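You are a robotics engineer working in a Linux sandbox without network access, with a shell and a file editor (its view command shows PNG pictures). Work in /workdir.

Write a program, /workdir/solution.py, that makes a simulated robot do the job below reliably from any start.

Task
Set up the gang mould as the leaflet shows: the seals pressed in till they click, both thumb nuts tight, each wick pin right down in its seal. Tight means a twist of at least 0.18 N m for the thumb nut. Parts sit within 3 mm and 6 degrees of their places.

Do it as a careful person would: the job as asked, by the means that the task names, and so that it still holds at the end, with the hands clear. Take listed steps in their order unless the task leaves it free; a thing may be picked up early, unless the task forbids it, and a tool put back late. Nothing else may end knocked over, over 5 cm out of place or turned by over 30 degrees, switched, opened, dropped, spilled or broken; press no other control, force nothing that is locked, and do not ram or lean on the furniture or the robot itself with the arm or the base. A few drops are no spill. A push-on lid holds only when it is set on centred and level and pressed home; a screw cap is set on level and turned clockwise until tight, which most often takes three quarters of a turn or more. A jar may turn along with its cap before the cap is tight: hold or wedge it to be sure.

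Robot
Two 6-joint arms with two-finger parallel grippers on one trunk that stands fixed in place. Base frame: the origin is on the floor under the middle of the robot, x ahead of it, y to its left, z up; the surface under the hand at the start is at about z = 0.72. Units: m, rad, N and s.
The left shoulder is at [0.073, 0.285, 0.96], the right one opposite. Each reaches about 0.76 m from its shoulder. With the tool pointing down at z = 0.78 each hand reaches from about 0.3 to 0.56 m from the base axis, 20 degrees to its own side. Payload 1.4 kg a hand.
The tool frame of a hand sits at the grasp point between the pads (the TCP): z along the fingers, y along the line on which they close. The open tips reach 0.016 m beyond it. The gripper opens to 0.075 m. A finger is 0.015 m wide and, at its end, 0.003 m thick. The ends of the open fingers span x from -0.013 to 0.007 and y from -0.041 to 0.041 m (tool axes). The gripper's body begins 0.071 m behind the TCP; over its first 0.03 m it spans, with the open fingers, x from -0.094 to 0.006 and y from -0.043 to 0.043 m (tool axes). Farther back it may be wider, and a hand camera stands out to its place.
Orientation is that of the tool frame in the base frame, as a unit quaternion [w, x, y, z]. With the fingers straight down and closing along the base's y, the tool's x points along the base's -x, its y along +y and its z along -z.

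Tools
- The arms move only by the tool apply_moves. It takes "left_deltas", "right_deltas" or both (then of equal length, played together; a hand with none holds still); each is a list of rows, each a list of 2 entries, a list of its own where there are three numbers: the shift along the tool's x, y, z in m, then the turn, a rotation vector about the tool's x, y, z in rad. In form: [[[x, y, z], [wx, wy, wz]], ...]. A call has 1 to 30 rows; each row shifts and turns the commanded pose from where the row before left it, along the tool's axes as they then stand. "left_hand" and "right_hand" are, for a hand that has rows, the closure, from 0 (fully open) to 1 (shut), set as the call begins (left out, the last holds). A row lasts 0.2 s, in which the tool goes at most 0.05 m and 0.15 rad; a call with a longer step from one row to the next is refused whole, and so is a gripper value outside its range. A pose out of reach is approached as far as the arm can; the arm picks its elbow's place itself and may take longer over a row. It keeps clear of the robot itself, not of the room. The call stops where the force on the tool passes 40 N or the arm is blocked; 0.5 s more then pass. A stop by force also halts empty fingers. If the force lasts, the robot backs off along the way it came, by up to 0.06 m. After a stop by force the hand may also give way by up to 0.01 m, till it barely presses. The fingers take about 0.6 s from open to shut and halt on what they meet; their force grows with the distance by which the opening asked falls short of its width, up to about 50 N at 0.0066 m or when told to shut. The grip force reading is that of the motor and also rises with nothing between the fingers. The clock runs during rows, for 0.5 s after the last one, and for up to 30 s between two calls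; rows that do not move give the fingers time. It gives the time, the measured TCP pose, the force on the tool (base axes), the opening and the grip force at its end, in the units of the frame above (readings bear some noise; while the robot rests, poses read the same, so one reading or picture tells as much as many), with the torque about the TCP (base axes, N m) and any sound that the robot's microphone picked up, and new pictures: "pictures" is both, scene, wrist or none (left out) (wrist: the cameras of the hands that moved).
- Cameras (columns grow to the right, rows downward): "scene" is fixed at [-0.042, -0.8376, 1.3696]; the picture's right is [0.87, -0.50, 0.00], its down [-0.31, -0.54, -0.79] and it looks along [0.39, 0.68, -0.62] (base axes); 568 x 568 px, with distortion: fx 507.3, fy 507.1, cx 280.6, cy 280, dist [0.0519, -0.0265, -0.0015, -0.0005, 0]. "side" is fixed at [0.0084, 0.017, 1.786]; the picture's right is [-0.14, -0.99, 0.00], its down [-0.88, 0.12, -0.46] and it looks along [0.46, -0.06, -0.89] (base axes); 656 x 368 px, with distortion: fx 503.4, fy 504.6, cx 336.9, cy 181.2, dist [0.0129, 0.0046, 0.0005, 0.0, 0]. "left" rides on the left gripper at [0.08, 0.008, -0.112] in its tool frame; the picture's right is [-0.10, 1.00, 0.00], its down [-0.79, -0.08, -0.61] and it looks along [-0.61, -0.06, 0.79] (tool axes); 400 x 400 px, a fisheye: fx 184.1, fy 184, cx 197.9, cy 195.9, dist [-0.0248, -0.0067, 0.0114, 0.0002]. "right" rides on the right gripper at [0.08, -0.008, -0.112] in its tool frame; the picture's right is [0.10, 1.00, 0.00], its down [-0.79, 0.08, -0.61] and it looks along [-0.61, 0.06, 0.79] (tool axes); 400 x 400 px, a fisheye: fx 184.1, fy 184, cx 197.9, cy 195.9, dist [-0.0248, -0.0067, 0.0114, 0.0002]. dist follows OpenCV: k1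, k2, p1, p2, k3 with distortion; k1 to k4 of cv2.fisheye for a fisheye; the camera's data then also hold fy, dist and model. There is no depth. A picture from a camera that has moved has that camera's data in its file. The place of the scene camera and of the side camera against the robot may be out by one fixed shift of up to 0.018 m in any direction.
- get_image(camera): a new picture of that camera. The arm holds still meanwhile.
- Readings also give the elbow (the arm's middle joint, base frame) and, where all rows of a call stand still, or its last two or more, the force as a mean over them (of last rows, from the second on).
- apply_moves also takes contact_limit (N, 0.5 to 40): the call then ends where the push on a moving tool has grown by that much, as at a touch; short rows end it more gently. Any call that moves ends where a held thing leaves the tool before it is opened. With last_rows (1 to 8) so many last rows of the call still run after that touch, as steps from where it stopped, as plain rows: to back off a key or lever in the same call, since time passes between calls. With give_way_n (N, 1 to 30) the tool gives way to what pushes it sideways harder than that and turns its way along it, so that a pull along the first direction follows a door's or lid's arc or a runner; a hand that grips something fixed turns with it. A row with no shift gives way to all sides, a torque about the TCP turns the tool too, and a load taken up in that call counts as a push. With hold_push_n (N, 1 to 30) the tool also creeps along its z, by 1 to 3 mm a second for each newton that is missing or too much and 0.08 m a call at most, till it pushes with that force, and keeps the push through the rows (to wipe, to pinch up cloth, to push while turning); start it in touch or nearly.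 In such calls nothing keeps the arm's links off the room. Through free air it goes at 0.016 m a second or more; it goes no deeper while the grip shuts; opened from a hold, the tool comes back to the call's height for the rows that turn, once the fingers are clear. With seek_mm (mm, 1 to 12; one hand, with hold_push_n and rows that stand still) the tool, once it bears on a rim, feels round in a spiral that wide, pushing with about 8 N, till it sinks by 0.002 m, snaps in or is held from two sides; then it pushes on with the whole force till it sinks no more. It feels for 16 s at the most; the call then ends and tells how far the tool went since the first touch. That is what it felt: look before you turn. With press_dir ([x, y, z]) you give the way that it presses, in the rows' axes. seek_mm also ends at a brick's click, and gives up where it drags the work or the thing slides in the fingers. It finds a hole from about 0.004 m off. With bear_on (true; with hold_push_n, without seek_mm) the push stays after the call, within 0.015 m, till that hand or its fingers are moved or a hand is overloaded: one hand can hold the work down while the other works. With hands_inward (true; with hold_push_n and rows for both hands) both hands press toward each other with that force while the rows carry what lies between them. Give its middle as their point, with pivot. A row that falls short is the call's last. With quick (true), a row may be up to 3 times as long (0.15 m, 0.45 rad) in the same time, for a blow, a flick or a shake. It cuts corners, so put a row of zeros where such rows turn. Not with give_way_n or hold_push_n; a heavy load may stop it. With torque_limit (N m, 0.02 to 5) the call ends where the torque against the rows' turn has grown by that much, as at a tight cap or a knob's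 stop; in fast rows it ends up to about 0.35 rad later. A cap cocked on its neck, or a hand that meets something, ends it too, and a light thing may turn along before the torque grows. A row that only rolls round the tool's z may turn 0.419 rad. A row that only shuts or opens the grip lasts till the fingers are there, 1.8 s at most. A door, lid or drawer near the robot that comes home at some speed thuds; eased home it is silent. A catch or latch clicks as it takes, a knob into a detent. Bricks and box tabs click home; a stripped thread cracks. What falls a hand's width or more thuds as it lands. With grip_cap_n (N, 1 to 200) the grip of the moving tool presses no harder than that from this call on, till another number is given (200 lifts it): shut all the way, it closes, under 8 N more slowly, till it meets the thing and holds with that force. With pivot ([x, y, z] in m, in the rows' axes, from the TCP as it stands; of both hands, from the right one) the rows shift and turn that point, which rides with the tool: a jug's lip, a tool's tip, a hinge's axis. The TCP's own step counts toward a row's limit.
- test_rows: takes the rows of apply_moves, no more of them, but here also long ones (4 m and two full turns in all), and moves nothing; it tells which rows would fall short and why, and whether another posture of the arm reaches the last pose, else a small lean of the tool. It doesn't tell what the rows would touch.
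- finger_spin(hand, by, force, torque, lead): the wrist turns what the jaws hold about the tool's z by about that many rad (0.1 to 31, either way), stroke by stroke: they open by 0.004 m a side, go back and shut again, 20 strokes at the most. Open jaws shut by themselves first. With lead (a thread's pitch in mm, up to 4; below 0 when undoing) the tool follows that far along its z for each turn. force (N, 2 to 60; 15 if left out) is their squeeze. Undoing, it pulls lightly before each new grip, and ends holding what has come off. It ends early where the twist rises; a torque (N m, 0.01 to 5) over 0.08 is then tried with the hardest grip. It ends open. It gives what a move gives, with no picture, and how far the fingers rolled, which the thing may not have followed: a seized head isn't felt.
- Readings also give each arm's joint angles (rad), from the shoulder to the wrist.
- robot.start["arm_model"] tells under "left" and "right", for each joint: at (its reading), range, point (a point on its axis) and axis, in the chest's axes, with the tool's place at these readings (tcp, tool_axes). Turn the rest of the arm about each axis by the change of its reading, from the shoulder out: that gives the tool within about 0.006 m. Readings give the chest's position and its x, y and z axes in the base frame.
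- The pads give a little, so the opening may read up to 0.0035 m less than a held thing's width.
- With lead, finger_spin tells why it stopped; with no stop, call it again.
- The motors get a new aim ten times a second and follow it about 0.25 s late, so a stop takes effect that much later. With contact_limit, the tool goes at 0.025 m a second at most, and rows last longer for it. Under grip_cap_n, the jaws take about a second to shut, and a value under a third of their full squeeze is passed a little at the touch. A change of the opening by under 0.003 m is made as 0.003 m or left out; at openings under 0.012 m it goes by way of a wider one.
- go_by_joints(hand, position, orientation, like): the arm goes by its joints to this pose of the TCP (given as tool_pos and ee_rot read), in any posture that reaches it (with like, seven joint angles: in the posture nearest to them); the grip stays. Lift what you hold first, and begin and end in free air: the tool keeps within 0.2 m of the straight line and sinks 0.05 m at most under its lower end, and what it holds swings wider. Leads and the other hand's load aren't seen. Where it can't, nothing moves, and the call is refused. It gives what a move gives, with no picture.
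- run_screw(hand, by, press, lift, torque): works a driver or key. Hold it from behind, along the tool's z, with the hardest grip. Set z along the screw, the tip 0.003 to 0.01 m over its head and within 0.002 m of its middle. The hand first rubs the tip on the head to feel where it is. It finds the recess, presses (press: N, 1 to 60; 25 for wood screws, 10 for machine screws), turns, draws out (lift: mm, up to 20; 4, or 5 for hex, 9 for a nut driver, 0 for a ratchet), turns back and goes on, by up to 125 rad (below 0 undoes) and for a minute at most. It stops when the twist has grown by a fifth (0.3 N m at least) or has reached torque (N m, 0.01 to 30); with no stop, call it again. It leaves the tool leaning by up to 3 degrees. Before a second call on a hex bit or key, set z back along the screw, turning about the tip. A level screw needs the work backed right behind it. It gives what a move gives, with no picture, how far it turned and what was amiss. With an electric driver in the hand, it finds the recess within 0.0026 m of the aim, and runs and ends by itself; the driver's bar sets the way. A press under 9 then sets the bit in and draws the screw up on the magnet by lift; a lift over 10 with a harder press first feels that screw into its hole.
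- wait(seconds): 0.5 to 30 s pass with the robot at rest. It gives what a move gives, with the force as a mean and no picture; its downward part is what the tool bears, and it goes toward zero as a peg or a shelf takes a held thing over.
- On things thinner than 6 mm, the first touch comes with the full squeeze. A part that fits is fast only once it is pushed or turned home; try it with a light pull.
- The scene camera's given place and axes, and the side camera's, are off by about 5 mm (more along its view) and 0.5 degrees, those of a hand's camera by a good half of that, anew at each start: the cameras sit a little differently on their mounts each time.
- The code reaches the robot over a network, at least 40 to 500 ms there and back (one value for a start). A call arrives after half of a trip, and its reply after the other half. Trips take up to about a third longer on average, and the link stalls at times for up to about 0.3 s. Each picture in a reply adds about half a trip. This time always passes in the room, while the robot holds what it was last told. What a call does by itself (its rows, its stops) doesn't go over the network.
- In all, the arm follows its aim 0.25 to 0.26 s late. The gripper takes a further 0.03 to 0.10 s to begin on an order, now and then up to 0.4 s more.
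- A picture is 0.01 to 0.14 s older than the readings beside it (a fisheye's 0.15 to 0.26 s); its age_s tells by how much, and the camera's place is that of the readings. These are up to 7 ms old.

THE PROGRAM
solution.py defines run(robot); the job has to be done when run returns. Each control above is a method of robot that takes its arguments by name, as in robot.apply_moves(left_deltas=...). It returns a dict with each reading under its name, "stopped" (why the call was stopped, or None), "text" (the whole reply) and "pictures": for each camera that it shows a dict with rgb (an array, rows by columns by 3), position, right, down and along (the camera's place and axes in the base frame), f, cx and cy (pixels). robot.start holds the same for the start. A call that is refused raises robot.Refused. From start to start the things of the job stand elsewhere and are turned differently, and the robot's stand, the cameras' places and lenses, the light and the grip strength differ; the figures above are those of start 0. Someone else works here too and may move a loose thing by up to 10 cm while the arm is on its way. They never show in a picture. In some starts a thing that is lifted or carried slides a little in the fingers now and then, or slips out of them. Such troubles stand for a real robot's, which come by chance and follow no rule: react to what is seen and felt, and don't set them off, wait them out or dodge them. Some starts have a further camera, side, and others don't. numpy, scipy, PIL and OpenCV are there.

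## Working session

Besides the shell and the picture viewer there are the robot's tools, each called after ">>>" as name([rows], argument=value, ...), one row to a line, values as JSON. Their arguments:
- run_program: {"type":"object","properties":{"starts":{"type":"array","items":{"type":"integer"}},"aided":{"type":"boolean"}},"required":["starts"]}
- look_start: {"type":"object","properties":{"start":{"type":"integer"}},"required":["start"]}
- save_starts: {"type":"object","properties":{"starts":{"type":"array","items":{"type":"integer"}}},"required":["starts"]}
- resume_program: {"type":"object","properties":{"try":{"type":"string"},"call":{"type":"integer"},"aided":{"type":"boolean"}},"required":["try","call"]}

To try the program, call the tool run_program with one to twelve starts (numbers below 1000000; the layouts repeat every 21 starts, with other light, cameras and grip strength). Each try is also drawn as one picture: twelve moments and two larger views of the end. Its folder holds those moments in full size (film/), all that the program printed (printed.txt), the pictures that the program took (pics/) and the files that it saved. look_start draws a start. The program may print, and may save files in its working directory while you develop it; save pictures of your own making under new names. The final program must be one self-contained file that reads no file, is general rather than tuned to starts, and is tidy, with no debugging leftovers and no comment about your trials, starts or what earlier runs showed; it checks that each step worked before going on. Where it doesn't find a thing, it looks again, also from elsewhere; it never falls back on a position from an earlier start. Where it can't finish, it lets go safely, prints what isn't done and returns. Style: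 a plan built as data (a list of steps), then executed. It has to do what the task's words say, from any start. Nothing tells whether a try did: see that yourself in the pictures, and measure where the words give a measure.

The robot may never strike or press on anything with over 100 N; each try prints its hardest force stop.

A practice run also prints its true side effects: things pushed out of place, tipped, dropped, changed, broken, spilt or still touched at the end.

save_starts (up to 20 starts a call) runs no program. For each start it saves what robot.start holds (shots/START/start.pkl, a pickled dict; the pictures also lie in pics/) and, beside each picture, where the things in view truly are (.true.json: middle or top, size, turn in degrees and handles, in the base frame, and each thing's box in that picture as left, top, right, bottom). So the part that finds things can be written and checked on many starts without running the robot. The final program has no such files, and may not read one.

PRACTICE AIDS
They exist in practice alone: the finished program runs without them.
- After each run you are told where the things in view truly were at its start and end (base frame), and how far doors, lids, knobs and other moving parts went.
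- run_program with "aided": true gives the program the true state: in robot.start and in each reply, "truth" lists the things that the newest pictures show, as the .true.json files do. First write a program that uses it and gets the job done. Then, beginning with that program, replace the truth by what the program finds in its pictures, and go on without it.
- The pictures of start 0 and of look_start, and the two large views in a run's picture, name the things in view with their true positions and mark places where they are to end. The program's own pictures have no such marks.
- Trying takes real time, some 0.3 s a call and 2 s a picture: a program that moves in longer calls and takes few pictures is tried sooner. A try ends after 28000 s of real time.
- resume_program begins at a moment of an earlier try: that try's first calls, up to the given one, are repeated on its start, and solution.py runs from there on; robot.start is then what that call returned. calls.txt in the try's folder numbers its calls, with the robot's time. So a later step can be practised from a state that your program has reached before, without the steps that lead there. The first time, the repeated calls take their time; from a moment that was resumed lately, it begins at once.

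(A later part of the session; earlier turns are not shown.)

>>> resume_program(try="032_start173", call=36)

```text
start 173: the program ran to its end; ended at 179 s after 60 calls; force stops 0; side effects: none; picture: runs/034_start173/film.png
truly, at the start (base frame, m): mould tube middle [0.313, 0.32, 0.772], turned -6.0 degrees; centring cap middle [0.209, 0.007, 0.729], turned -64.0 degrees; wick pin middle [0.509, -0.216, 0.797], turned -90.0 degrees; mould tube middle [0.62, 0.327, 0.772], turned 43.0 degrees; centring cap middle [0.392, -0.415, 0.729], turned -99.0 degrees; wick pin middle [0.509, -0.262, 0.797], turned -90.0 degrees; mould tube middle [0.541, 0.254, 0.772], turned 22.0 degrees; centring cap middle [0.586, -0.296, 0.729], turned -82.0 degrees; wick pin middle [0.51, -0.307, 0.797], turned -90.0 degrees; mould tube middle [0.49, 0.366, 0.772], turned 179.0 degrees; centring cap middle [0.251, -0.407, 0.729], turned 135.0 degrees; wick pin middle [0.511, -0.354, 0.797], turned -90.0 degrees; clamp plate middle [0.29, 0.015, 0.736], turned -90.0 degrees; tip seal middle [0.274, 0.225, 0.729], turned -71.0 degrees; tip seal middle [0.282, 0.388, 0.729], turned -28.0 degrees; tip seal middle [0.47, 0.222, 0.729], turned 122.0 degrees
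truly, at the end (base frame, m): mould tube middle [0.313, 0.32, 0.772], turned -6.0 degrees; centring cap middle [0.209, 0.007, 0.729], turned -64.0 degrees; wick pin middle [0.509, -0.216, 0.797], turned -90.0 degrees; mould tube middle [0.62, 0.327, 0.772], turned 43.0 degrees; centring cap middle [0.392, -0.415, 0.729], turned -99.0 degrees; wick pin middle [0.509, -0.262, 0.797], turned -90.0 degrees; mould tube middle [0.541, 0.254, 0.772], turned 22.0 degrees; centring cap middle [0.586, -0.296, 0.729], turned -82.0 degrees; wick pin middle [0.51, -0.307, 0.797], turned -90.0 degrees; mould tube middle [0.49, 0.366, 0.772], turned 179.0 degrees; centring cap middle [0.251, -0.407, 0.729], turned 135.0 degrees; wick pin middle [0.511, -0.354, 0.797], turned -90.0 degrees; clamp plate middle [0.29, 0.015, 0.736], turned -90.0 degrees; tip seal middle [0.425, -0.066, 0.741], turned 45.0 degrees; tip seal middle [0.282, 0.388, 0.729], turned -28.0 degrees; tip seal middle [0.47, 0.222, 0.729], turned 122.0 degrees
Could not yet press seal 1 in till it clicks: the left arm stopped: left hand out of reach, approached as far as the arm can.
step done press seal 1 in till it clicks
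Stopping: enough. Not done: press seal 1 in till it clicks; press seal 2 in till it clicks; press seal 3 in till it clicks; press seal 4 in till it clicks; stand tube 1 on its seal; stand tube 2 on its seal; stand tube 3 on its seal; stand tube 4 on its seal; lay the clamp plate over the tubes; screw thumb nut 1 tight; screw thumb nut 2 tight; set cap 1 on its tube; set cap 2 on its tube; set cap 3 on its tube; set cap 4 on its tube; push wick pin 1 down into its seal; push wick pin 2 down into its seal; push wick pin 3 down into its seal; push wick pin 4 down into its seal.
```

>>> resume_program(try="032_start167", call=112)

```text
start 167: the program ran to its end; ended at 255 s after 33 calls; force stops 0; side effects: none; picture: runs/035_start167/film.png
truly, at the start (base frame, m): mould tube middle [0.24, -0.085, 0.772], turned 70.0 degrees; centring cap middle [0.31, -0.465, 0.729], turned 177.0 degrees; wick pin middle [0.559, -0.366, 0.797], turned -90.0 degrees; mould tube middle [0.402, 0.295, 0.772], turned -47.0 degrees; centring cap middle [0.391, -0.507, 0.729], turned -120.0 degrees; wick pin middle [0.559, -0.412, 0.797], turned -90.0 degrees; mould tube middle [0.494, 0.078, 0.772], turned 58.0 degrees; centring cap middle [0.325, -0.347, 0.729], turned -16.0 degrees; wick pin middle [0.56, -0.457, 0.797], turned -90.0 degrees; mould tube middle [0.463, 0.156, 0.772], turned 92.0 degrees; centring cap middle [0.504, -0.568, 0.729], turned 93.0 degrees; wick pin middle [0.561, -0.504, 0.797], turned -90.0 degrees; clamp plate middle [0.34, -0.135, 0.736], turned -90.0 degrees; tip seal middle [0.325, 0.107, 0.729], turned 0.0 degrees; tip seal middle [0.33, 0.277, 0.729], turned -114.0 degrees; tip seal middle [0.397, 0.094, 0.729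], turned -78.0 degrees
truly, at the end (base frame, m): mould tube middle [0.24, -0.085, 0.772], turned 70.0 degrees; centring cap middle [0.31, -0.465, 0.729], turned 177.0 degrees; wick pin middle [0.559, -0.366, 0.797], turned -90.0 degrees; mould tube middle [0.402, 0.295, 0.772], turned -47.0 degrees; centring cap middle [0.391, -0.507, 0.729], turned -120.0 degrees; wick pin middle [0.559, -0.412, 0.797], turned -90.0 degrees; mould tube middle [0.494, 0.078, 0.772], turned 58.0 degrees; centring cap middle [0.325, -0.347, 0.729], turned -16.0 degrees; wick pin middle [0.56, -0.457, 0.797], turned -90.0 degrees; mould tube middle [0.463, 0.156, 0.772], turned 92.0 degrees; centring cap middle [0.504, -0.568, 0.729], turned 93.0 degrees; wick pin middle [0.561, -0.504, 0.797], turned -90.0 degrees; clamp plate middle [0.34, -0.135, 0.736], turned -90.0 degrees; tip seal middle [0.475, -0.216, 0.741], turned 33.0 degrees; tip seal middle [0.475, -0.054, 0.741], turned -111.0 degrees; tip seal middle [0.475, -0.162, 0.741], turned -119.0 degrees
step done press seal 4 in till it clicks
Stopping: enough. Not done: press seal 4 in till it clicks; stand tube 1 on its seal; stand tube 2 on its seal; stand tube 3 on its seal; stand tube 4 on its seal; lay the clamp plate over the tubes; screw thumb nut 1 tight; screw thumb nut 2 tight; set cap 1 on its tube; set cap 2 on its tube; set cap 3 on its tube; set cap 4 on its tube; push wick pin 1 down into its seal; push wick pin 2 down into its seal; push wick pin 3 down into its seal; push wick pin 4 down into its seal.
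```

>>> resume_program(try="032_start166", call=486)

```text
start 166: the program ran to its end; ended at 1315 s after 87 calls; force stops 0; side effects: none; picture: runs/036_start166/film.png
truly, at the start (base frame, m): mould tube middle [0.297, 0.158, 0.772], turned 76.0 degrees; centring cap middle [0.646, -0.4, 0.729], turned 166.0 degrees; wick pin middle [0.559, -0.366, 0.797], turned -90.0 degrees; mould tube middle [0.509, 0.103, 0.772], turned -60.0 degrees; centring cap middle [0.26, -0.309, 0.729], turned 61.0 degrees; wick pin middle [0.559, -0.412, 0.797], turned -90.0 degrees; mould tube middle [0.617, 0.15, 0.772], turned 51.0 degrees; centring cap middle [0.474, -0.487, 0.729], turned 137.0 degrees; wick pin middle [0.56, -0.457, 0.797], turned -90.0 degrees; mould tube middle [0.444, 0.26, 0.772], turned 129.0 degrees; centring cap middle [0.301, -0.557, 0.729], turned 24.0 degrees; wick pin middle [0.561, -0.504, 0.797], turned -90.0 degrees; clamp plate middle [0.34, -0.135, 0.736], turned -90.0 degrees; tip seal middle [0.267, 0.045, 0.729], turned -85.0 degrees; tip seal middle [0.354, 0.259, 0.729], turned 106.0 degrees; tip seal middle [0.381, 0.09, 0.729], turned -109.0 degrees
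truly, at the end (base frame, m): mould tube middle [0.475, -0.216, 0.792], turned 25.0 degrees; centring cap middle [0.474, -0.216, 0.846], turned 163.0 degrees; wick pin middle [0.561, -0.366, 0.797], turned -90.0 degrees; mould tube middle [0.475, -0.162, 0.792], turned -40.0 degrees; centring cap middle [0.474, -0.162, 0.846], turned -39.0 degrees; wick pin middle [0.559, -0.412, 0.797], turned -90.0 degrees; mould tube middle [0.475, -0.054, 0.792], turned 20.0 degrees; centring cap middle [0.474, -0.108, 0.846], turned -63.0 degrees; wick pin middle [0.56, -0.457, 0.797], turned -90.0 degrees; mould tube middle [0.475, -0.108, 0.792], turned 89.0 degrees; centring cap middle [0.474, -0.054, 0.846], turned 105.0 degrees; wick pin middle [0.561, -0.504, 0.797], turned -90.0 degrees; clamp plate middle [0.474, -0.135, 0.82], turned -90.0 degrees; tip seal middle [0.475, -0.162, 0.741], turned -137.0 degrees; tip seal middle [0.475, -0.108, 0.741], turned 124.0 degrees; tip seal middle [0.475, -0.216, 0.741], turned -106.0 degrees
Could not yet set cap 4 on its tube: the right hand cannot reach.
step done set cap 4 on its tube
Stopping: enough. Not done: set cap 4 on its tube; push wick pin 1 down into its seal; push wick pin 2 down into its seal; push wick pin 3 down into its seal; push wick pin 4 down into its seal.
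```

>>> resume_program(try="032_start161", call=548)

```text
start 161: the program ran to its end; ended at 1163 s after 31 calls; force stops 0; side effects: none; picture: runs/037_start161/film.png
truly, at the start (base frame, m): mould tube middle [0.715, 0.287, 0.772], turned -177.0 degrees; centring cap middle [0.453, -0.224, 0.729], turned -115.0 degrees; wick pin middle [0.609, -0.216, 0.797], turned -90.0 degrees; mould tube middle [0.531, 0.415, 0.772], turned -49.0 degrees; centring cap middle [0.369, -0.256, 0.729], turned -126.0 degrees; wick pin middle [0.609, -0.262, 0.797], turned -90.0 degrees; mould tube middle [0.59, 0.248, 0.772], turned 101.0 degrees; centring cap middle [0.305, 0.005, 0.729], turned -145.0 degrees; wick pin middle [0.61, -0.307, 0.797], turned -90.0 degrees; mould tube middle [0.541, 0.341, 0.772], turned -178.0 degrees; centring cap middle [0.706, -0.286, 0.729], turned 140.0 degrees; wick pin middle [0.611, -0.354, 0.797], turned -90.0 degrees; clamp plate middle [0.39, 0.015, 0.736], turned -90.0 degrees; tip seal middle [0.38, 0.25, 0.729], turned -82.0 degrees; tip seal middle [0.401, 0.416, 0.729], turned 170.0 degrees; tip seal middle [0.464, 0.231, 0.729], turned -62.0 degrees
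truly, at the end (base frame, m): mould tube middle [0.524, 0.096, 0.792], turned 153.0 degrees; centring cap middle [0.523, 0.041, 0.846], turned -75.0 degrees; wick pin middle [0.609, -0.216, 0.797], turned -90.0 degrees; mould tube middle [0.524, -0.066, 0.792], turned -98.0 degrees; centring cap middle [0.524, -0.012, 0.846], turned -106.0 degrees; wick pin middle [0.609, -0.263, 0.797], turned -91.0 degrees; mould tube middle [0.524, 0.042, 0.792], turned 52.0 degrees; centring cap middle [0.525, 0.096, 0.846], turned -117.0 degrees; wick pin middle [0.61, -0.307, 0.797], turned -90.0 degrees; mould tube middle [0.524, -0.012, 0.792], turned 142.0 degrees; centring cap middle [0.525, -0.066, 0.846], turned -147.0 degrees; wick pin middle [0.525, 0.096, 0.808], turned -40.0 degrees; clamp plate middle [0.524, 0.015, 0.82], turned -90.0 degrees; tip seal middle [0.525, 0.042, 0.741], turned -103.0 degrees; tip seal middle [0.525, -0.012, 0.741], turned 120.0 degrees; tip seal middle [0.525, 0.096, 0.741], turned -83.0 degrees
step done push wick pin 1 down into its seal
Stopping: enough. Not done: push wick pin 1 down into its seal; push wick pin 2 down into its seal; push wick pin 3 down into its seal; push wick pin 4 down into its seal.
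```

```bash
cd /workdir && for r in 033_start163 034_start173 035_start167 036_start166 037_start161; do echo "#### $r"; grep -v "^   over\|^   look\|^   press \(18\|22\|26\|30\)" runs/$r/notes.txt | cut -c1-150; done
```

```text
#### 033_start163
resumed /workdir/runs/032_start163/ck/0109_192.20_press_seal.pkl 192.2
move seal left [1.72, 35.0, -30.0, 57.96] [398.6, 217.7, 720.0] True
   locate seal 62 0.85 [2.8, -2.2, -0.9]
   locate seal 62 0.76 [-0.8, 0.0, 0.7]
   settle 2 [-0.9, 0.2, -0.7]
   gripped 30.2 3.6
   press 10 0.0 53.2 175.9 [-0.51, 0.19, 1.0]
   hold 47 0.81 [1.5, -0.4, -0.1, -0.4, -16.2, 0.1] 28.3 tip [0.1, 0.0, 14.6]
   hold 48 0.81 [1.4, 0.3, 0.3, -3.7, 5.3, 2.7] 29.1 tip [1.4, 0.4, 15.4]
   at [1.6, 2.7, -1.8] [-3.8, -8.0] [4.6, -4.2, 0.8] 26.6 need -1.6
   at [-0.6, 2.6, -2.3] [4.9, -4.4] [0.2, -1.1, 15.5] 26.6 need 0
   at [-0.6, 3.5, -3.1] [4.1, -4.2] [1.2, -2.1, 19.0] 26.6 need 0
   at [-0.1, 5.7, -5.0] [-1.8, -14.9] [-1.8, -2.8, 23.0] 26.6 need 0
   at [2.1, 7.2, -6.8] [-20.5, -38.6] [-0.6, -3.4, 23.5] 26.6 need 0
   press 33 0.6 83.8 145.3 [-0.28, -0.05, 1.0]
   at [3.4, 8.6, -7.3] [-27.5, -42.8] [-7.8, -3.1, 27.8] 26.3 need 0
   ! 25 stopped in row 5 (left hand): the held thing left the tool; the commanded pose is now the measured one
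TROUBLE 134 press seal 4 in till it clicks the left arm stopped: stopped in row 5 (left hand): the held thing left the tool; the commanded pose is now
  seen seal 68 [0.4, 0.74] [0.2, 0.1, -1.0, 1.8, -2.9, -0.0]
  seen seal 66 [0.41, 0.58] [0.3, -0.3, 0.3, 5.1, -6.9, -0.0]
move seal left [0.65, 0.0, -20.0, -122.04] [425.4, 99.8, 732.3] True
   locate seal 67 0.34 [-0.7, 1.0, -1.7]
TROUBLE 144 press seal 4 in till it clicks the seal is not where it was
  seen seal 66 [0.45, 0.59] [0.5, -0.1, 0.4, 5.3, -7.7, -0.0]
move seal left [0.66, 0.0, -120.0, -122.04] [425.6, 100.1, 732.4] True
   locate seal 67 0.34 [0.2, 0.3, 0.6]
TROUBLE 152 press seal 4 in till it clicks the seal is not where it was
  seen seal 67 [0.39, 0.72] [0.5, 0.5, 0.4, 7.6, 12.0, 0.0]
  seen seal 58 [0.69, 0.97] [-7.1, -7.1, 3.7, 19.2, -5.4, -0.0]
move seal right [1.14, 30.0, 70.0, 77.96] [417.7, 93.5, 735.7] True
   locate seal 58 0.86 [0.4, 0.0, 0.4]
   locate seal 57 0.88 [-0.4, -1.1, 0.8]
   settle 0 [-0.2, -0.9, -1.1]
   gripped 30.5 6.6
   press 10 0.0 62.7 173.9 [-0.31, -0.46, 1.0]
   hold 37 0.84 [-0.3, 0.1, 0.4, -0.3, 6.3, 0.2] 30.2 tip [-0.9, 0.0, 12.3]
   hold 41 0.95 [0.0, -0.0, 0.0, 0.1, -1.1, -0.1] 30.2 tip [-1.4, -0.1, 12.5]
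   at [0.6, 0.8, 0.6] [-5.3, -0.5] [-0.5, -0.6, 3.6] 30.2 need -1.3
   at [-0.5, 2.5, -2.1] [-0.7, -6.7] [-0.7, -1.2, 2.1] 30.2 need -1.3
   at [-2.3, 2.4, -1.6] [-3.6, 2.5] [-5.9, -5.8, 19.0] 30.2 need 0
   ! 75 heard: snap
   at [-2.0, 2.4, -2.9] [-7.5, -2.7] [-5.4, -7.3, 21.9] 30.2 need 0
   let go 20.0 [6.4, 6.4, 6.4, 6.4, 6.4, 6.4]
  seen seal 61 [0.7, 0.95] [-0.2, 2.0, 1.5, -12.6, -3.0, 0.0]
real 281 sim 336.3 calls 193 cpu 11
#### 034_start173
resumed /workdir/runs/032_start173/ck/0036_59.60_bring_out.pkl 59.6
inspect 6 seal [263.1, 381.0] [262.0, 388.0] [[1.04, 0.17], [0.61, 179.95], [0.53, 113.19], [0.48, 112.97]] 1.04
move seal left [0.59, 0.0, -60.0, 61.89] [260.3, 220.8, 720.0] True
   ! 7 left hand out of reach, approached as far as the arm can: row 3 (row 3: the arm would meet the robot's body; short by 0.003 m and 0.0 rad)
TROUBLE 43 press seal 1 in till it clicks the left arm stopped: left hand out of reach, approached as far as the arm can
move seal left [0.59, 0.0, -60.0, 61.89] [260.3, 220.8, 720.0] True
   locate seal 66 0.68 [2.1, -2.8, -2.5]
   locate seal 64 0.73 [0.2, -0.5, -0.0]
   settle 4 [-1.3, -0.0, 0.5]
   gripped 28.8 7.7
   press 10 0.0 10.2 31.2 [-0.06, -0.12, 1.0]
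   hold 43 0.86 [-0.3, -0.3, -0.3, 1.0, 0.6, -0.1] 27.9 tip [1.1, 0.0, 14.6]
   hold 42 0.79 [0.0, 0.2, 0.2, -0.8, -1.5, 0.1] 27.9 tip [0.8, 0.3, 14.4]
   at [-0.9, 0.4, -2.1] [-1.6, 1.8] [8.7, -6.4, 2.5] 29.6 need -1.6
   at [-3.0, 2.1, -1.8] [-4.4, -4.8] [2.6, -1.6, 16.4] 29.6 need 0
   at [-1.4, -0.2, -3.2] [-10.9, -2.2] [2.5, 1.8, 18.2] 29.6 need 0
   at [-0.4, -1.3, -4.2] [-13.0, 1.1] [-5.3, 9.7, 23.9] 29.6 need 0
   at [-0.5, -1.6, -4.7] [-14.1, 2.7] [-2.0, 7.1, 27.1] 29.6 need 0
   press 33 1.0 103.7 66.4 [-0.14, 0.3, 1.0]
   at [-0.5, -1.9, -5.3] [-14.1, 2.7] [-1.6, 7.1, 30.4] 29.6 need 0
   settle 4 [-3.1, -1.0, -0.9]
   gripped 29.8 6.1
   press 10 0.0 48.2 114.6 [-0.15, 0.31, 1.0]
   at [-3.8, -0.6, -4.9] [-15.8, -5.5] [0.2, 1.6, 17.6] 29.6 need 0
   ! 51 heard: snap
   at [-2.3, -2.5, -5.8] [-20.1, 1.0] [-4.1, 6.0, 20.4] 29.6 need 0
   let go 20.0 [6.0, 6.0, 6.1, 6.1, 6.2, 6.2]
  seen seal 65 [0.74, 0.89] [1.0, 0.4, -1.0, 5.3, 5.7, -0.0]
real 198 sim 178.4 calls 96 cpu 6
#### 035_start167
resumed /workdir/runs/032_start167/ck/0112_195.30_press_seal.pkl 195.3
move seal right [1.77, 40.0, 60.0, 60.02] [323.4, 277.5, 720.0] True
   locate seal 61 0.9 [0.0, 3.2, 2.1]
   locate seal 61 0.89 [0.4, -1.7, 0.5]
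   settle 3 [-0.2, 0.8, 1.4]
   gripped 29.7 4.0
   press 10 0.2 84.9 209.1 [-0.41, -0.85, 1.0]
   hold 42 0.86 [-0.6, 0.1, -0.2, -0.2, 1.1, 0.2] 28.4 tip [-0.0, 0.0, 13.9]
   hold 44 0.91 [0.2, 0.0, -0.2, -0.3, 4.8, 0.3] 29.7 tip [-0.4, -0.1, 13.4]
   at [0.0, 1.7, -2.6] [-0.5, -4.8] [-2.7, -1.2, 3.1] 29.7 need -1.6
   at [-1.4, 3.3, -1.3] [3.0, -0.8] [-3.8, -2.4, 15.6] 29.7 need 0
   at [-1.9, 3.8, -2.5] [1.9, -1.3] [-7.9, -5.4, 20.0] 29.7 need 0
   ! 24 heard: snap
   at [-1.3, 3.4, -3.2] [1.2, -0.3] [-8.6, -8.2, 23.1] 29.7 need 0
   let go 20.0 [6.2, 6.2, 6.2, 6.2, 6.2, 6.2]
  seen seal 58 [0.69, 0.99] [0.3, 1.5, 0.8, 4.9, -12.0, 0.0]
real 109 sim 255.2 calls 145 cpu 3
#### 036_start166
resumed /workdir/runs/032_start166/ck/0486_1129.00_set_cap.pkl 1129.0
move cap right [3.46, 25.0, -40.0, 49.96] [643.8, -401.3, 720.0] True
   locate cap 57 0.89 [1.1, -0.8, -1.5]
   locate cap 56 0.64 [3.8, -0.8, 0.4]
   settle 3 [-1.2, -0.2, -0.6]
   gripped 44.6 17.2
TROUBLE 495 set cap 4 on its tube the right hand cannot reach
   hold 36 0.64 [-3.1, -0.0, -1.5, -0.4, 1.0, 0.2] 44.6 tip [-1.5, 0.0, 7.1]
   press 1.6 0.0 11.6 29.2 [-0.55, 0.14, 1.0]
   let go 8.0 [-0.5, 0.6, 1.7, 3.0, 4.2, 5.5]
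drag [1.56, 40.0, -10.0, -20.0] [556.0, -365.9, 724.0] [[101.5, 28.1, 0.0], [55.0, -140.0, 0.0], [-45.0, -150.0, 0.0]]
   locate pin 78 0.96 [1.1, -0.2, -1.0]
   locate pin 78 0.9 [1.7, 0.1, 0.1]
   settle 1 [1.1, 0.1, 1.0]
   gripped 11.6 58.3
   hold 82 0.9 [-0.0, -0.0, -0.1, 4.5, -0.0, -3.8] 11.6 tip [0.6, 0.0, 132.6]
   hold 82 0.83 [-0.1, 0.1, -0.1, 2.1, -0.0, -1.7] 11.6 tip [0.7, 0.0, 132.5]
   rod -1.5 [0.31, 0.01, 0.06]
   hold 82 0.99 [0.1, 0.1, 0.0, -4.0, -0.0, 3.4] 11.6 tip [0.7, -0.1, 132.3]
   locate cap 56 0.93 [-7.8, -1.2, -2.0]
   at [0.7, 1.9, -9.5] [-4.6, 2.1] [8.5, -2.4, 1.2] 11.6 need -8.0
   hold 82 0.82 [0.0, 0.0, -0.0, 1.2, -0.0, -1.0] 11.6 tip [0.7, -0.2, 132.4]
   rod -1.0 [0.29, 0.01, 0.05]
   hold 82 0.99 [0.0, -0.1, -0.0, -1.5, -0.0, 1.3] 11.6 tip [0.8, -0.2, 132.4]
   at [8.3, -1.7, 0.3] [-27.3, 3.8] [0.4, 0.2, 4.8] 11.6 need -8.0
   at [7.5, -1.5, 0.4] [-18.3, 3.8] [-0.8, -0.2, 2.5] 11.6 need -8.0
   at [9.3, -2.4, 0.3] [-31.4, 6.5] [1.7, 0.0, 5.0] 11.6 need -8.0
   at [7.3, -1.5, 0.3] [-18.3, 0.5] [-1.3, 0.7, 1.7] 11.6 need -8.0
   at [4.9, -2.4, -8.3] [-14.0, 4.2] [0.9, 0.8, 0.4] 11.6 need -8.0
   at [2.0, -1.3, 2.6] [-8.5, 2.0] [-0.6, 0.5, 1.7] 11.6 need 0
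   let go 20.0 [18.4, 19.8, 21.2, 22.7, 24.2, 25.6]
move cap right [0.49, 15.0, -40.0, -40.04] [508.5, -579.6, 720.0] True
   locate cap 56 0.95 [1.4, -0.4, 1.2]
   locate cap 56 0.95 [0.8, -0.3, -0.0]
   settle 3 [0.2, 0.1, -1.8]
   gripped 44.4 16.4
   hold 37 0.89 [0.5, 0.0, -1.2, 0.3, 2.7, -0.1] 44.4 tip [-0.3, 0.0, 6.2]
   hold 37 0.76 [0.4, -0.1, -0.5, 1.8, -0.8, -0.5] 44.4 tip [0.5, -0.0, 5.2]
   at [-0.7, 1.6, -6.7] [7.0, -4.1] [4.0, 0.4, 1.5] 44.4 need -4.0
   at [-0.7, 0.7, 0.2] [6.0, -6.2] [0.3, 0.6, 1.2] 44.4 need 3.0
   let go 20.0 [4.9, 5.2, 5.5, 5.9, 6.3, 5.1]
  seen cap 56 [0.89, 0.83] [0.9, -0.2, -0.2, -0.0, 10.0, -0.0]
real 292 sim 1314.6 calls 573 cpu 18
#### 037_start161
resumed /workdir/runs/032_start161/ck/0548_1108.10_set_cap.pkl 1108.1
move pin right [2.34, 45.0, -10.0, 39.96] [603.8, -342.6, 724.0] True
   locate pin 78 0.91 [-1.3, -3.1, -1.5]
   locate pin 78 0.96 [2.3, 0.3, -2.0]
   settle 3 [-0.4, -0.3, -1.6]
   gripped 11.8 58.1
   hold 82 0.96 [-0.2, 0.0, -0.3, -1.4, 0.0, 1.4] 11.8 tip [0.5, 0.0, 130.5]
   hold 82 0.85 [0.0, -0.0, -0.0, 1.0, -0.0, -1.0] 11.8 tip [0.5, -0.0, 130.1]
   rod -5.0 [0.26, 0.02, 0.05]
   hold 82 0.88 [-0.0, 0.2, -0.1, 0.0, -0.0, 0.0] 11.8 tip [0.5, 0.0, 130.1]
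   locate cap 54 0.93 [0.3, -0.1, 0.2]
   at [-0.6, 0.0, -12.6] [2.6, 1.6] [3.5, 4.6, 1.8] 11.8 need -8.0
   at [1.0, 2.1, 11.4] [-3.2, -8.3] [-1.3, -0.1, 0.6] 11.8 need 17.0
   press 8 0.2 70.9 195.7 [-0.84, -0.75, 1.0]
   at [-6.4, -0.3, -4.4] [12.7, 3.9] [1.3, 0.7, 8.3] 11.8 need 1.0
   press 12 0.6 73.7 167.9 [-0.84, -0.75, 1.0]
   at [-2.2, 2.2, -5.7] [-0.6, -5.4] [-6.4, -5.9, 9.7] 11.8 need 1.0
   let go 20.0 [8.4, 7.4, 6.5, 5.8, 5.4, 5.3]
  seen pin 26 [0.85, 0.96] [1.4, 0.5, -0.1, -10.4, -5.0, -0.0]
real 78 sim 1162.8 calls 579 cpu 5
```

```bash
cd /workdir && python - <<'E'
import glob,re,ast
for d in sorted(glob.glob('runs/02[5-9]_start*')+glob.glob('runs/03[2-9]_start*')):
    L=open(d+'/notes.txt').read().split('\n'); on=False; out=[]
    for l in L:
        if l.startswith('drag'): on=True; out.append('DRAG '+l.split()[2])
        elif l.startswith(('move','== ck')): on=False
        if on and l.startswith('   at'): out.append(str(ast.literal_eval(re.findall(r'\[[^\]]*\]',l)[0])).replace(' ',''))
        if on and l.startswith('   rod'): out.append('|')
        if on and l.startswith('TROUBLE'): out.append(l)
    if out: print(d[5:],' '.join(out))
print()
for d in sorted(glob.glob('runs/02[5-9]_start*')+glob.glob('runs/03[2-9]_start*')):
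    L=open(d+'/notes.txt').read().split('\n'); cur=False
    for i,l in enumerate(L):
        if l.startswith('move'): cur=l.startswith('move seal')
        if cur and l.startswith('   press 18'):
            o=float(L[i-1].split()[-3]) if L[i-1].startswith('   at') else None
            snap=any('snap' in x for x in L[i:i+12])
            if o and (o<28.8 or not snap): print(d[5:],o,snap)
E
```

```text
028_start130 DRAG 45.0, | [1.0,1.0,-10.4] | [2.6,-0.8,-9.6] [2.7,0.1,3.2]
028_start132 DRAG 60.0, | [1.2,0.2,-8.5] | [11.2,-1.8,1.1] [9.3,-1.8,0.9] [11.6,-1.5,-1.1] [5.2,1.4,-5.4] [10.0,0.3,1.1] [8.9,0.4,1.2] | [12.0,-0.8,1.8] [10.1,-0.5,1.5] [12.0,-0.4,1.4] [10.1,-0.5,1.4] [-0.2,1.5,-11.9] [-0.1,0.8,1.4]
028_start133 DRAG 25.0, | [-1.1,0.1,-13.0] | [0.8,-0.2,-9.6] [1.0,-0.6,3.4] TROUBLE 499 set cap 1 on its tube no hand can bring a cap to its place DRAG 25.0, | [0.1,-0.6,-10.2] | [0.9,0.5,2.2] [1.3,0.4,1.9] [0.2,-1.0,2.2] [0.7,0.1,2.3] [0.8,0.9,-9.8] [-1.4,0.8,2.9] TROUBLE 545 set cap 1 on its tube no hand can bring a cap to its place DRAG 25.0, | [-0.6,-0.1,-10.5] | [0.1,-0.2,2.0] [0.6,0.3,-10.1] [1.2,-0.3,2.6] TROUBLE 581 set cap 1 on its tube no hand can bring a cap to its place DRAG 25.0, | [-0.3,-1.5,-9.4] | [0.9,2.4,2.0] [0.5,-0.5,-10.5] [1.2,-1.3,1.0] TROUBLE 618 set cap 1 on its tube no hand can bring a cap to its place DRAG 25.0, | [0.3,-0.9,-10.5] | [-1.3,0.6,-12.4] [-1.7,0.2,1.2] TROUBLE 655 set cap 1 on its tube no hand can bring a cap to its place DRAG 25.0, | [1.0,-1.6,-8.9] | [0.8,-0.5,2.2] [1.9,-1.7,2.4] [1.1,0.5,2.1] [1.8,-0.5,1.7] [1.4,-0.7,-5.3] [0.5,-0.7,-11.2] [-1.9,-0.3,1.5] TROUBLE 702 set cap 1 on its tube no hand can bring a cap to its place DRAG 30.0, | [2.8,-2.0,-5.0] [-9.5,5.4,-14.4] [0.5,-1.5,-9.3] | [-0.4,-1.4,2.4] [0.4,-1.3,1.8] [0.8,-0.5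,2.2] [1.0,-0.6,1.9] [-0.0,-1.5,-8.6] [-1.8,0.2,6.1] TROUBLE 755 set cap 1 on its tube no hand can bring a cap to its place DRAG 25.0, | | [1.1,-0.6,-8.4] | [1.4,0.1,2.0] [1.8,-0.5,1.6] [1.0,-0.4,1.6] [1.9,-0.1,1.8] [-0.6,1.4,1.9] [0.5,1.6,1.5] | [0.3,0.4,1.7] [1.1,-1.2,1.7] [0.7,1.0,2.0] [1.0,1.1,1.8] [1.1,-0.2,2.0] [2.0,0.5,1.3] | [1.2,-0.9,1.4] [3.7,-0.7,1.8] [2.1,-1.4,1.9] [2.0,-2.2,1.1] [1.2,-0.0,1.5] [1.2,0.2,1.4] TROUBLE 838 set cap 1 on its tube there is no place to put the pin down DRAG 30.0, | [0.0,-1.6,-8.4] | [0.1,-1.3,-9.9] [0.3,-1.6,3.4] TROUBLE 884 set cap 1 on its tube no hand can bring a cap to its place DRAG 30.0, | [-0.5,1.4,-11.9] | [-1.5,-0.5,1.8] [0.6,-1.2,-10.9] [0.5,-2.3,1.0] TROUBLE 924 set cap 1 on its tube no hand can bring a cap to its place
028_start140 DRAG 45.0, | [4.7,0.4,-6.2] [-12.0,4.0,-18.9] [1.7,0.1,-8.0] [-13.0,3.6,-19.1] [-0.2,0.6,-10.0] | [0.2,0.5,-11.7] [0.4,0.2,0.5]
028_start143 DRAG 55.0, | [0.7,0.5,-10.4] | [9.9,-0.6,1.7] [9.0,0.1,1.4] [9.3,0.8,1.6] [7.9,0.5,1.3] [9.6,0.1,1.7] [8.4,1.6,1.4] | [9.1,1.0,1.6] [8.3,1.0,1.4] [10.4,-0.4,1.6] [9.7,1.4,1.4] [-0.3,0.6,-11.0] [-0.2,0.2,1.5]
028_start145 DRAG 40.0, | [-0.1,-0.0,-11.6] | [-1.1,-0.1,-11.5] [-1.1,-0.2,0.3]
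029_start151 DRAG 45.0, | [1.9,0.4,-7.2] [-11.2,-0.1,-19.5] [0.1,1.1,-9.8] | [-1.2,-0.0,-12.4] [-1.0,0.1,-0.7]
029_start153 DRAG 55.0, | [3.6,1.1,-6.6] [-13.6,3.3,-20.5] [0.1,0.1,-11.6] | [2.4,-0.6,-10.5] [2.1,-0.7,0.7]
029_start154 DRAG 45.0, | [6.9,-2.4,-1.1] [5.6,0.4,-1.7] [4.8,0.6,-6.1] [1.4,0.7,-6.3] [2.1,-1.0,-8.1] | [2.0,-1.3,-11.5] [1.9,-1.3,1.4]
032_start156 DRAG 35.0, | [-2.9,0.1,-13.3] | [10.6,1.7,1.7] [9.9,1.4,1.5] [4.3,-0.5,1.3] [4.3,1.3,1.5] [6.7,0.5,1.4] [6.7,1.5,1.1] | | | | [-0.0,-0.4,-11.3] [0.3,-0.3,0.6]
032_start161 DRAG 45.0, | [0.5,0.7,-10.4] | [-1.0,0.7,-13.3] [-0.6,-0.4,0.3]
032_start164 DRAG 55.0, | [-1.2,0.9,-13.8] | [0.4,-1.0,-11.5] [0.2,-0.6,1.5]
032_start175 DRAG 45.0, | [0.5,0.0,-8.5] | [2.1,-1.1,-10.4] [2.4,-1.4,1.3]
036_start166 DRAG 40.0, | [0.7,1.9,-9.5] | [8.3,-1.7,0.3] [7.5,-1.5,0.4] [9.3,-2.4,0.3] [7.3,-1.5,0.3] [4.9,-2.4,-8.3] [2.0,-1.3,2.6]

028_start131 29.7 False
028_start136 29.6 False
028_start136 29.6 False
029_start152 29.4 False
032_start163 29.4 False
032_start163 29.4 False
032_start163 29.4 False
032_start173 29.6 False
032_start173 29.4 False
032_start173 29.4 False
032_start173 29.4 False
032_start173 29.4 False
033_start163 26.6 False
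034_start173 29.6 False
```

```bash
cd /workdir && cat build.sh && ls s runs | head -150 && wc -l s/*.py
```

```text
#!/bin/bash
# build.sh            -> dev build of the full program;  build.sh x/foo.py -> experiment;  build.sh final -> clean program
cd /workdir
if [ "$1" = final ]; then cat s/[a-x]_*.py | grep -v '#D$' > solution.py
elif [ -z "$1" ]; then (cat s/[a-y]_*.py; echo 'run = wrapped(run)') > solution.py
else cat s/[a-y]_*.py "$@" > solution.py; fi
python -c "import ast;ast.parse(open('/workdir/solution.py').read())" && wc -l solution.py
runs:
003_start1
004_start26
004_start7
004_start9
005_start9
006_start13
006_start46
006_start48
006_start5
006_start52
006_start53
006_start56
006_start59
007_start9
008_start9
009_start9
010_start9
011_start9
012_start9
013_start9
014_start9
015_start9
016_start9
017_start9
018_start10
018_start2
018_start3
018_start9
019_start10
019_start2
019_start3
019_start9
020_start10
020_start2
020_start22
020_start25
020_start28
020_start3
020_start31
020_start9
021_start63
021_start64
021_start67
021_start69
021_start70
021_start72
021_start75
021_start77
021_start79
021_start81
022_start89
022_start92
022_start95
022_start97
023_start107
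023_start110
023_start112
023_start113
023_start116
023_start118
023_start120
023_start122
023_start124
023_start125
024_start110
024_start9
025_start2
025_start26
025_start28
025_start3
025_start63
025_start9
026_start10
026_start2
026_start9
027_start10
027_start2
027_start28
027_start3
028_start127
028_start128
028_start130
028_start131
028_start132
028_start133
028_start136
028_start140
028_start142
028_start143
028_start144
028_start145
029_start147
029_start148
029_start149
029_start150
029_start151
029_start152
029_start153
029_start154
029_start155
029_start157
029_start158
029_start159
030_start10
030_start3
031_start148
032_start156
032_start160
032_start161
032_start162
032_start163
032_start164
032_start165
032_start166
032_start167
032_start173
032_start175
032_start178
033_start163
034_start173
035_start167
036_start166
037_start161

s:
a_geometry.py
b_shapes.py
c_vision.py
d_arm.py
e_finding.py
f_paths.py
g_bench.py
h_handling.py
i_steps.py
j_plan.py
y_dev.py
   161 s/a_geometry.py
   209 s/b_shapes.py
   214 s/c_vision.py
   234 s/d_arm.py
   205 s/e_finding.py
    95 s/f_paths.py
   328 s/g_bench.py
   404 s/h_handling.py
   336 s/i_steps.py
    59 s/j_plan.py
    55 s/y_dev.py
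  2300 total
```

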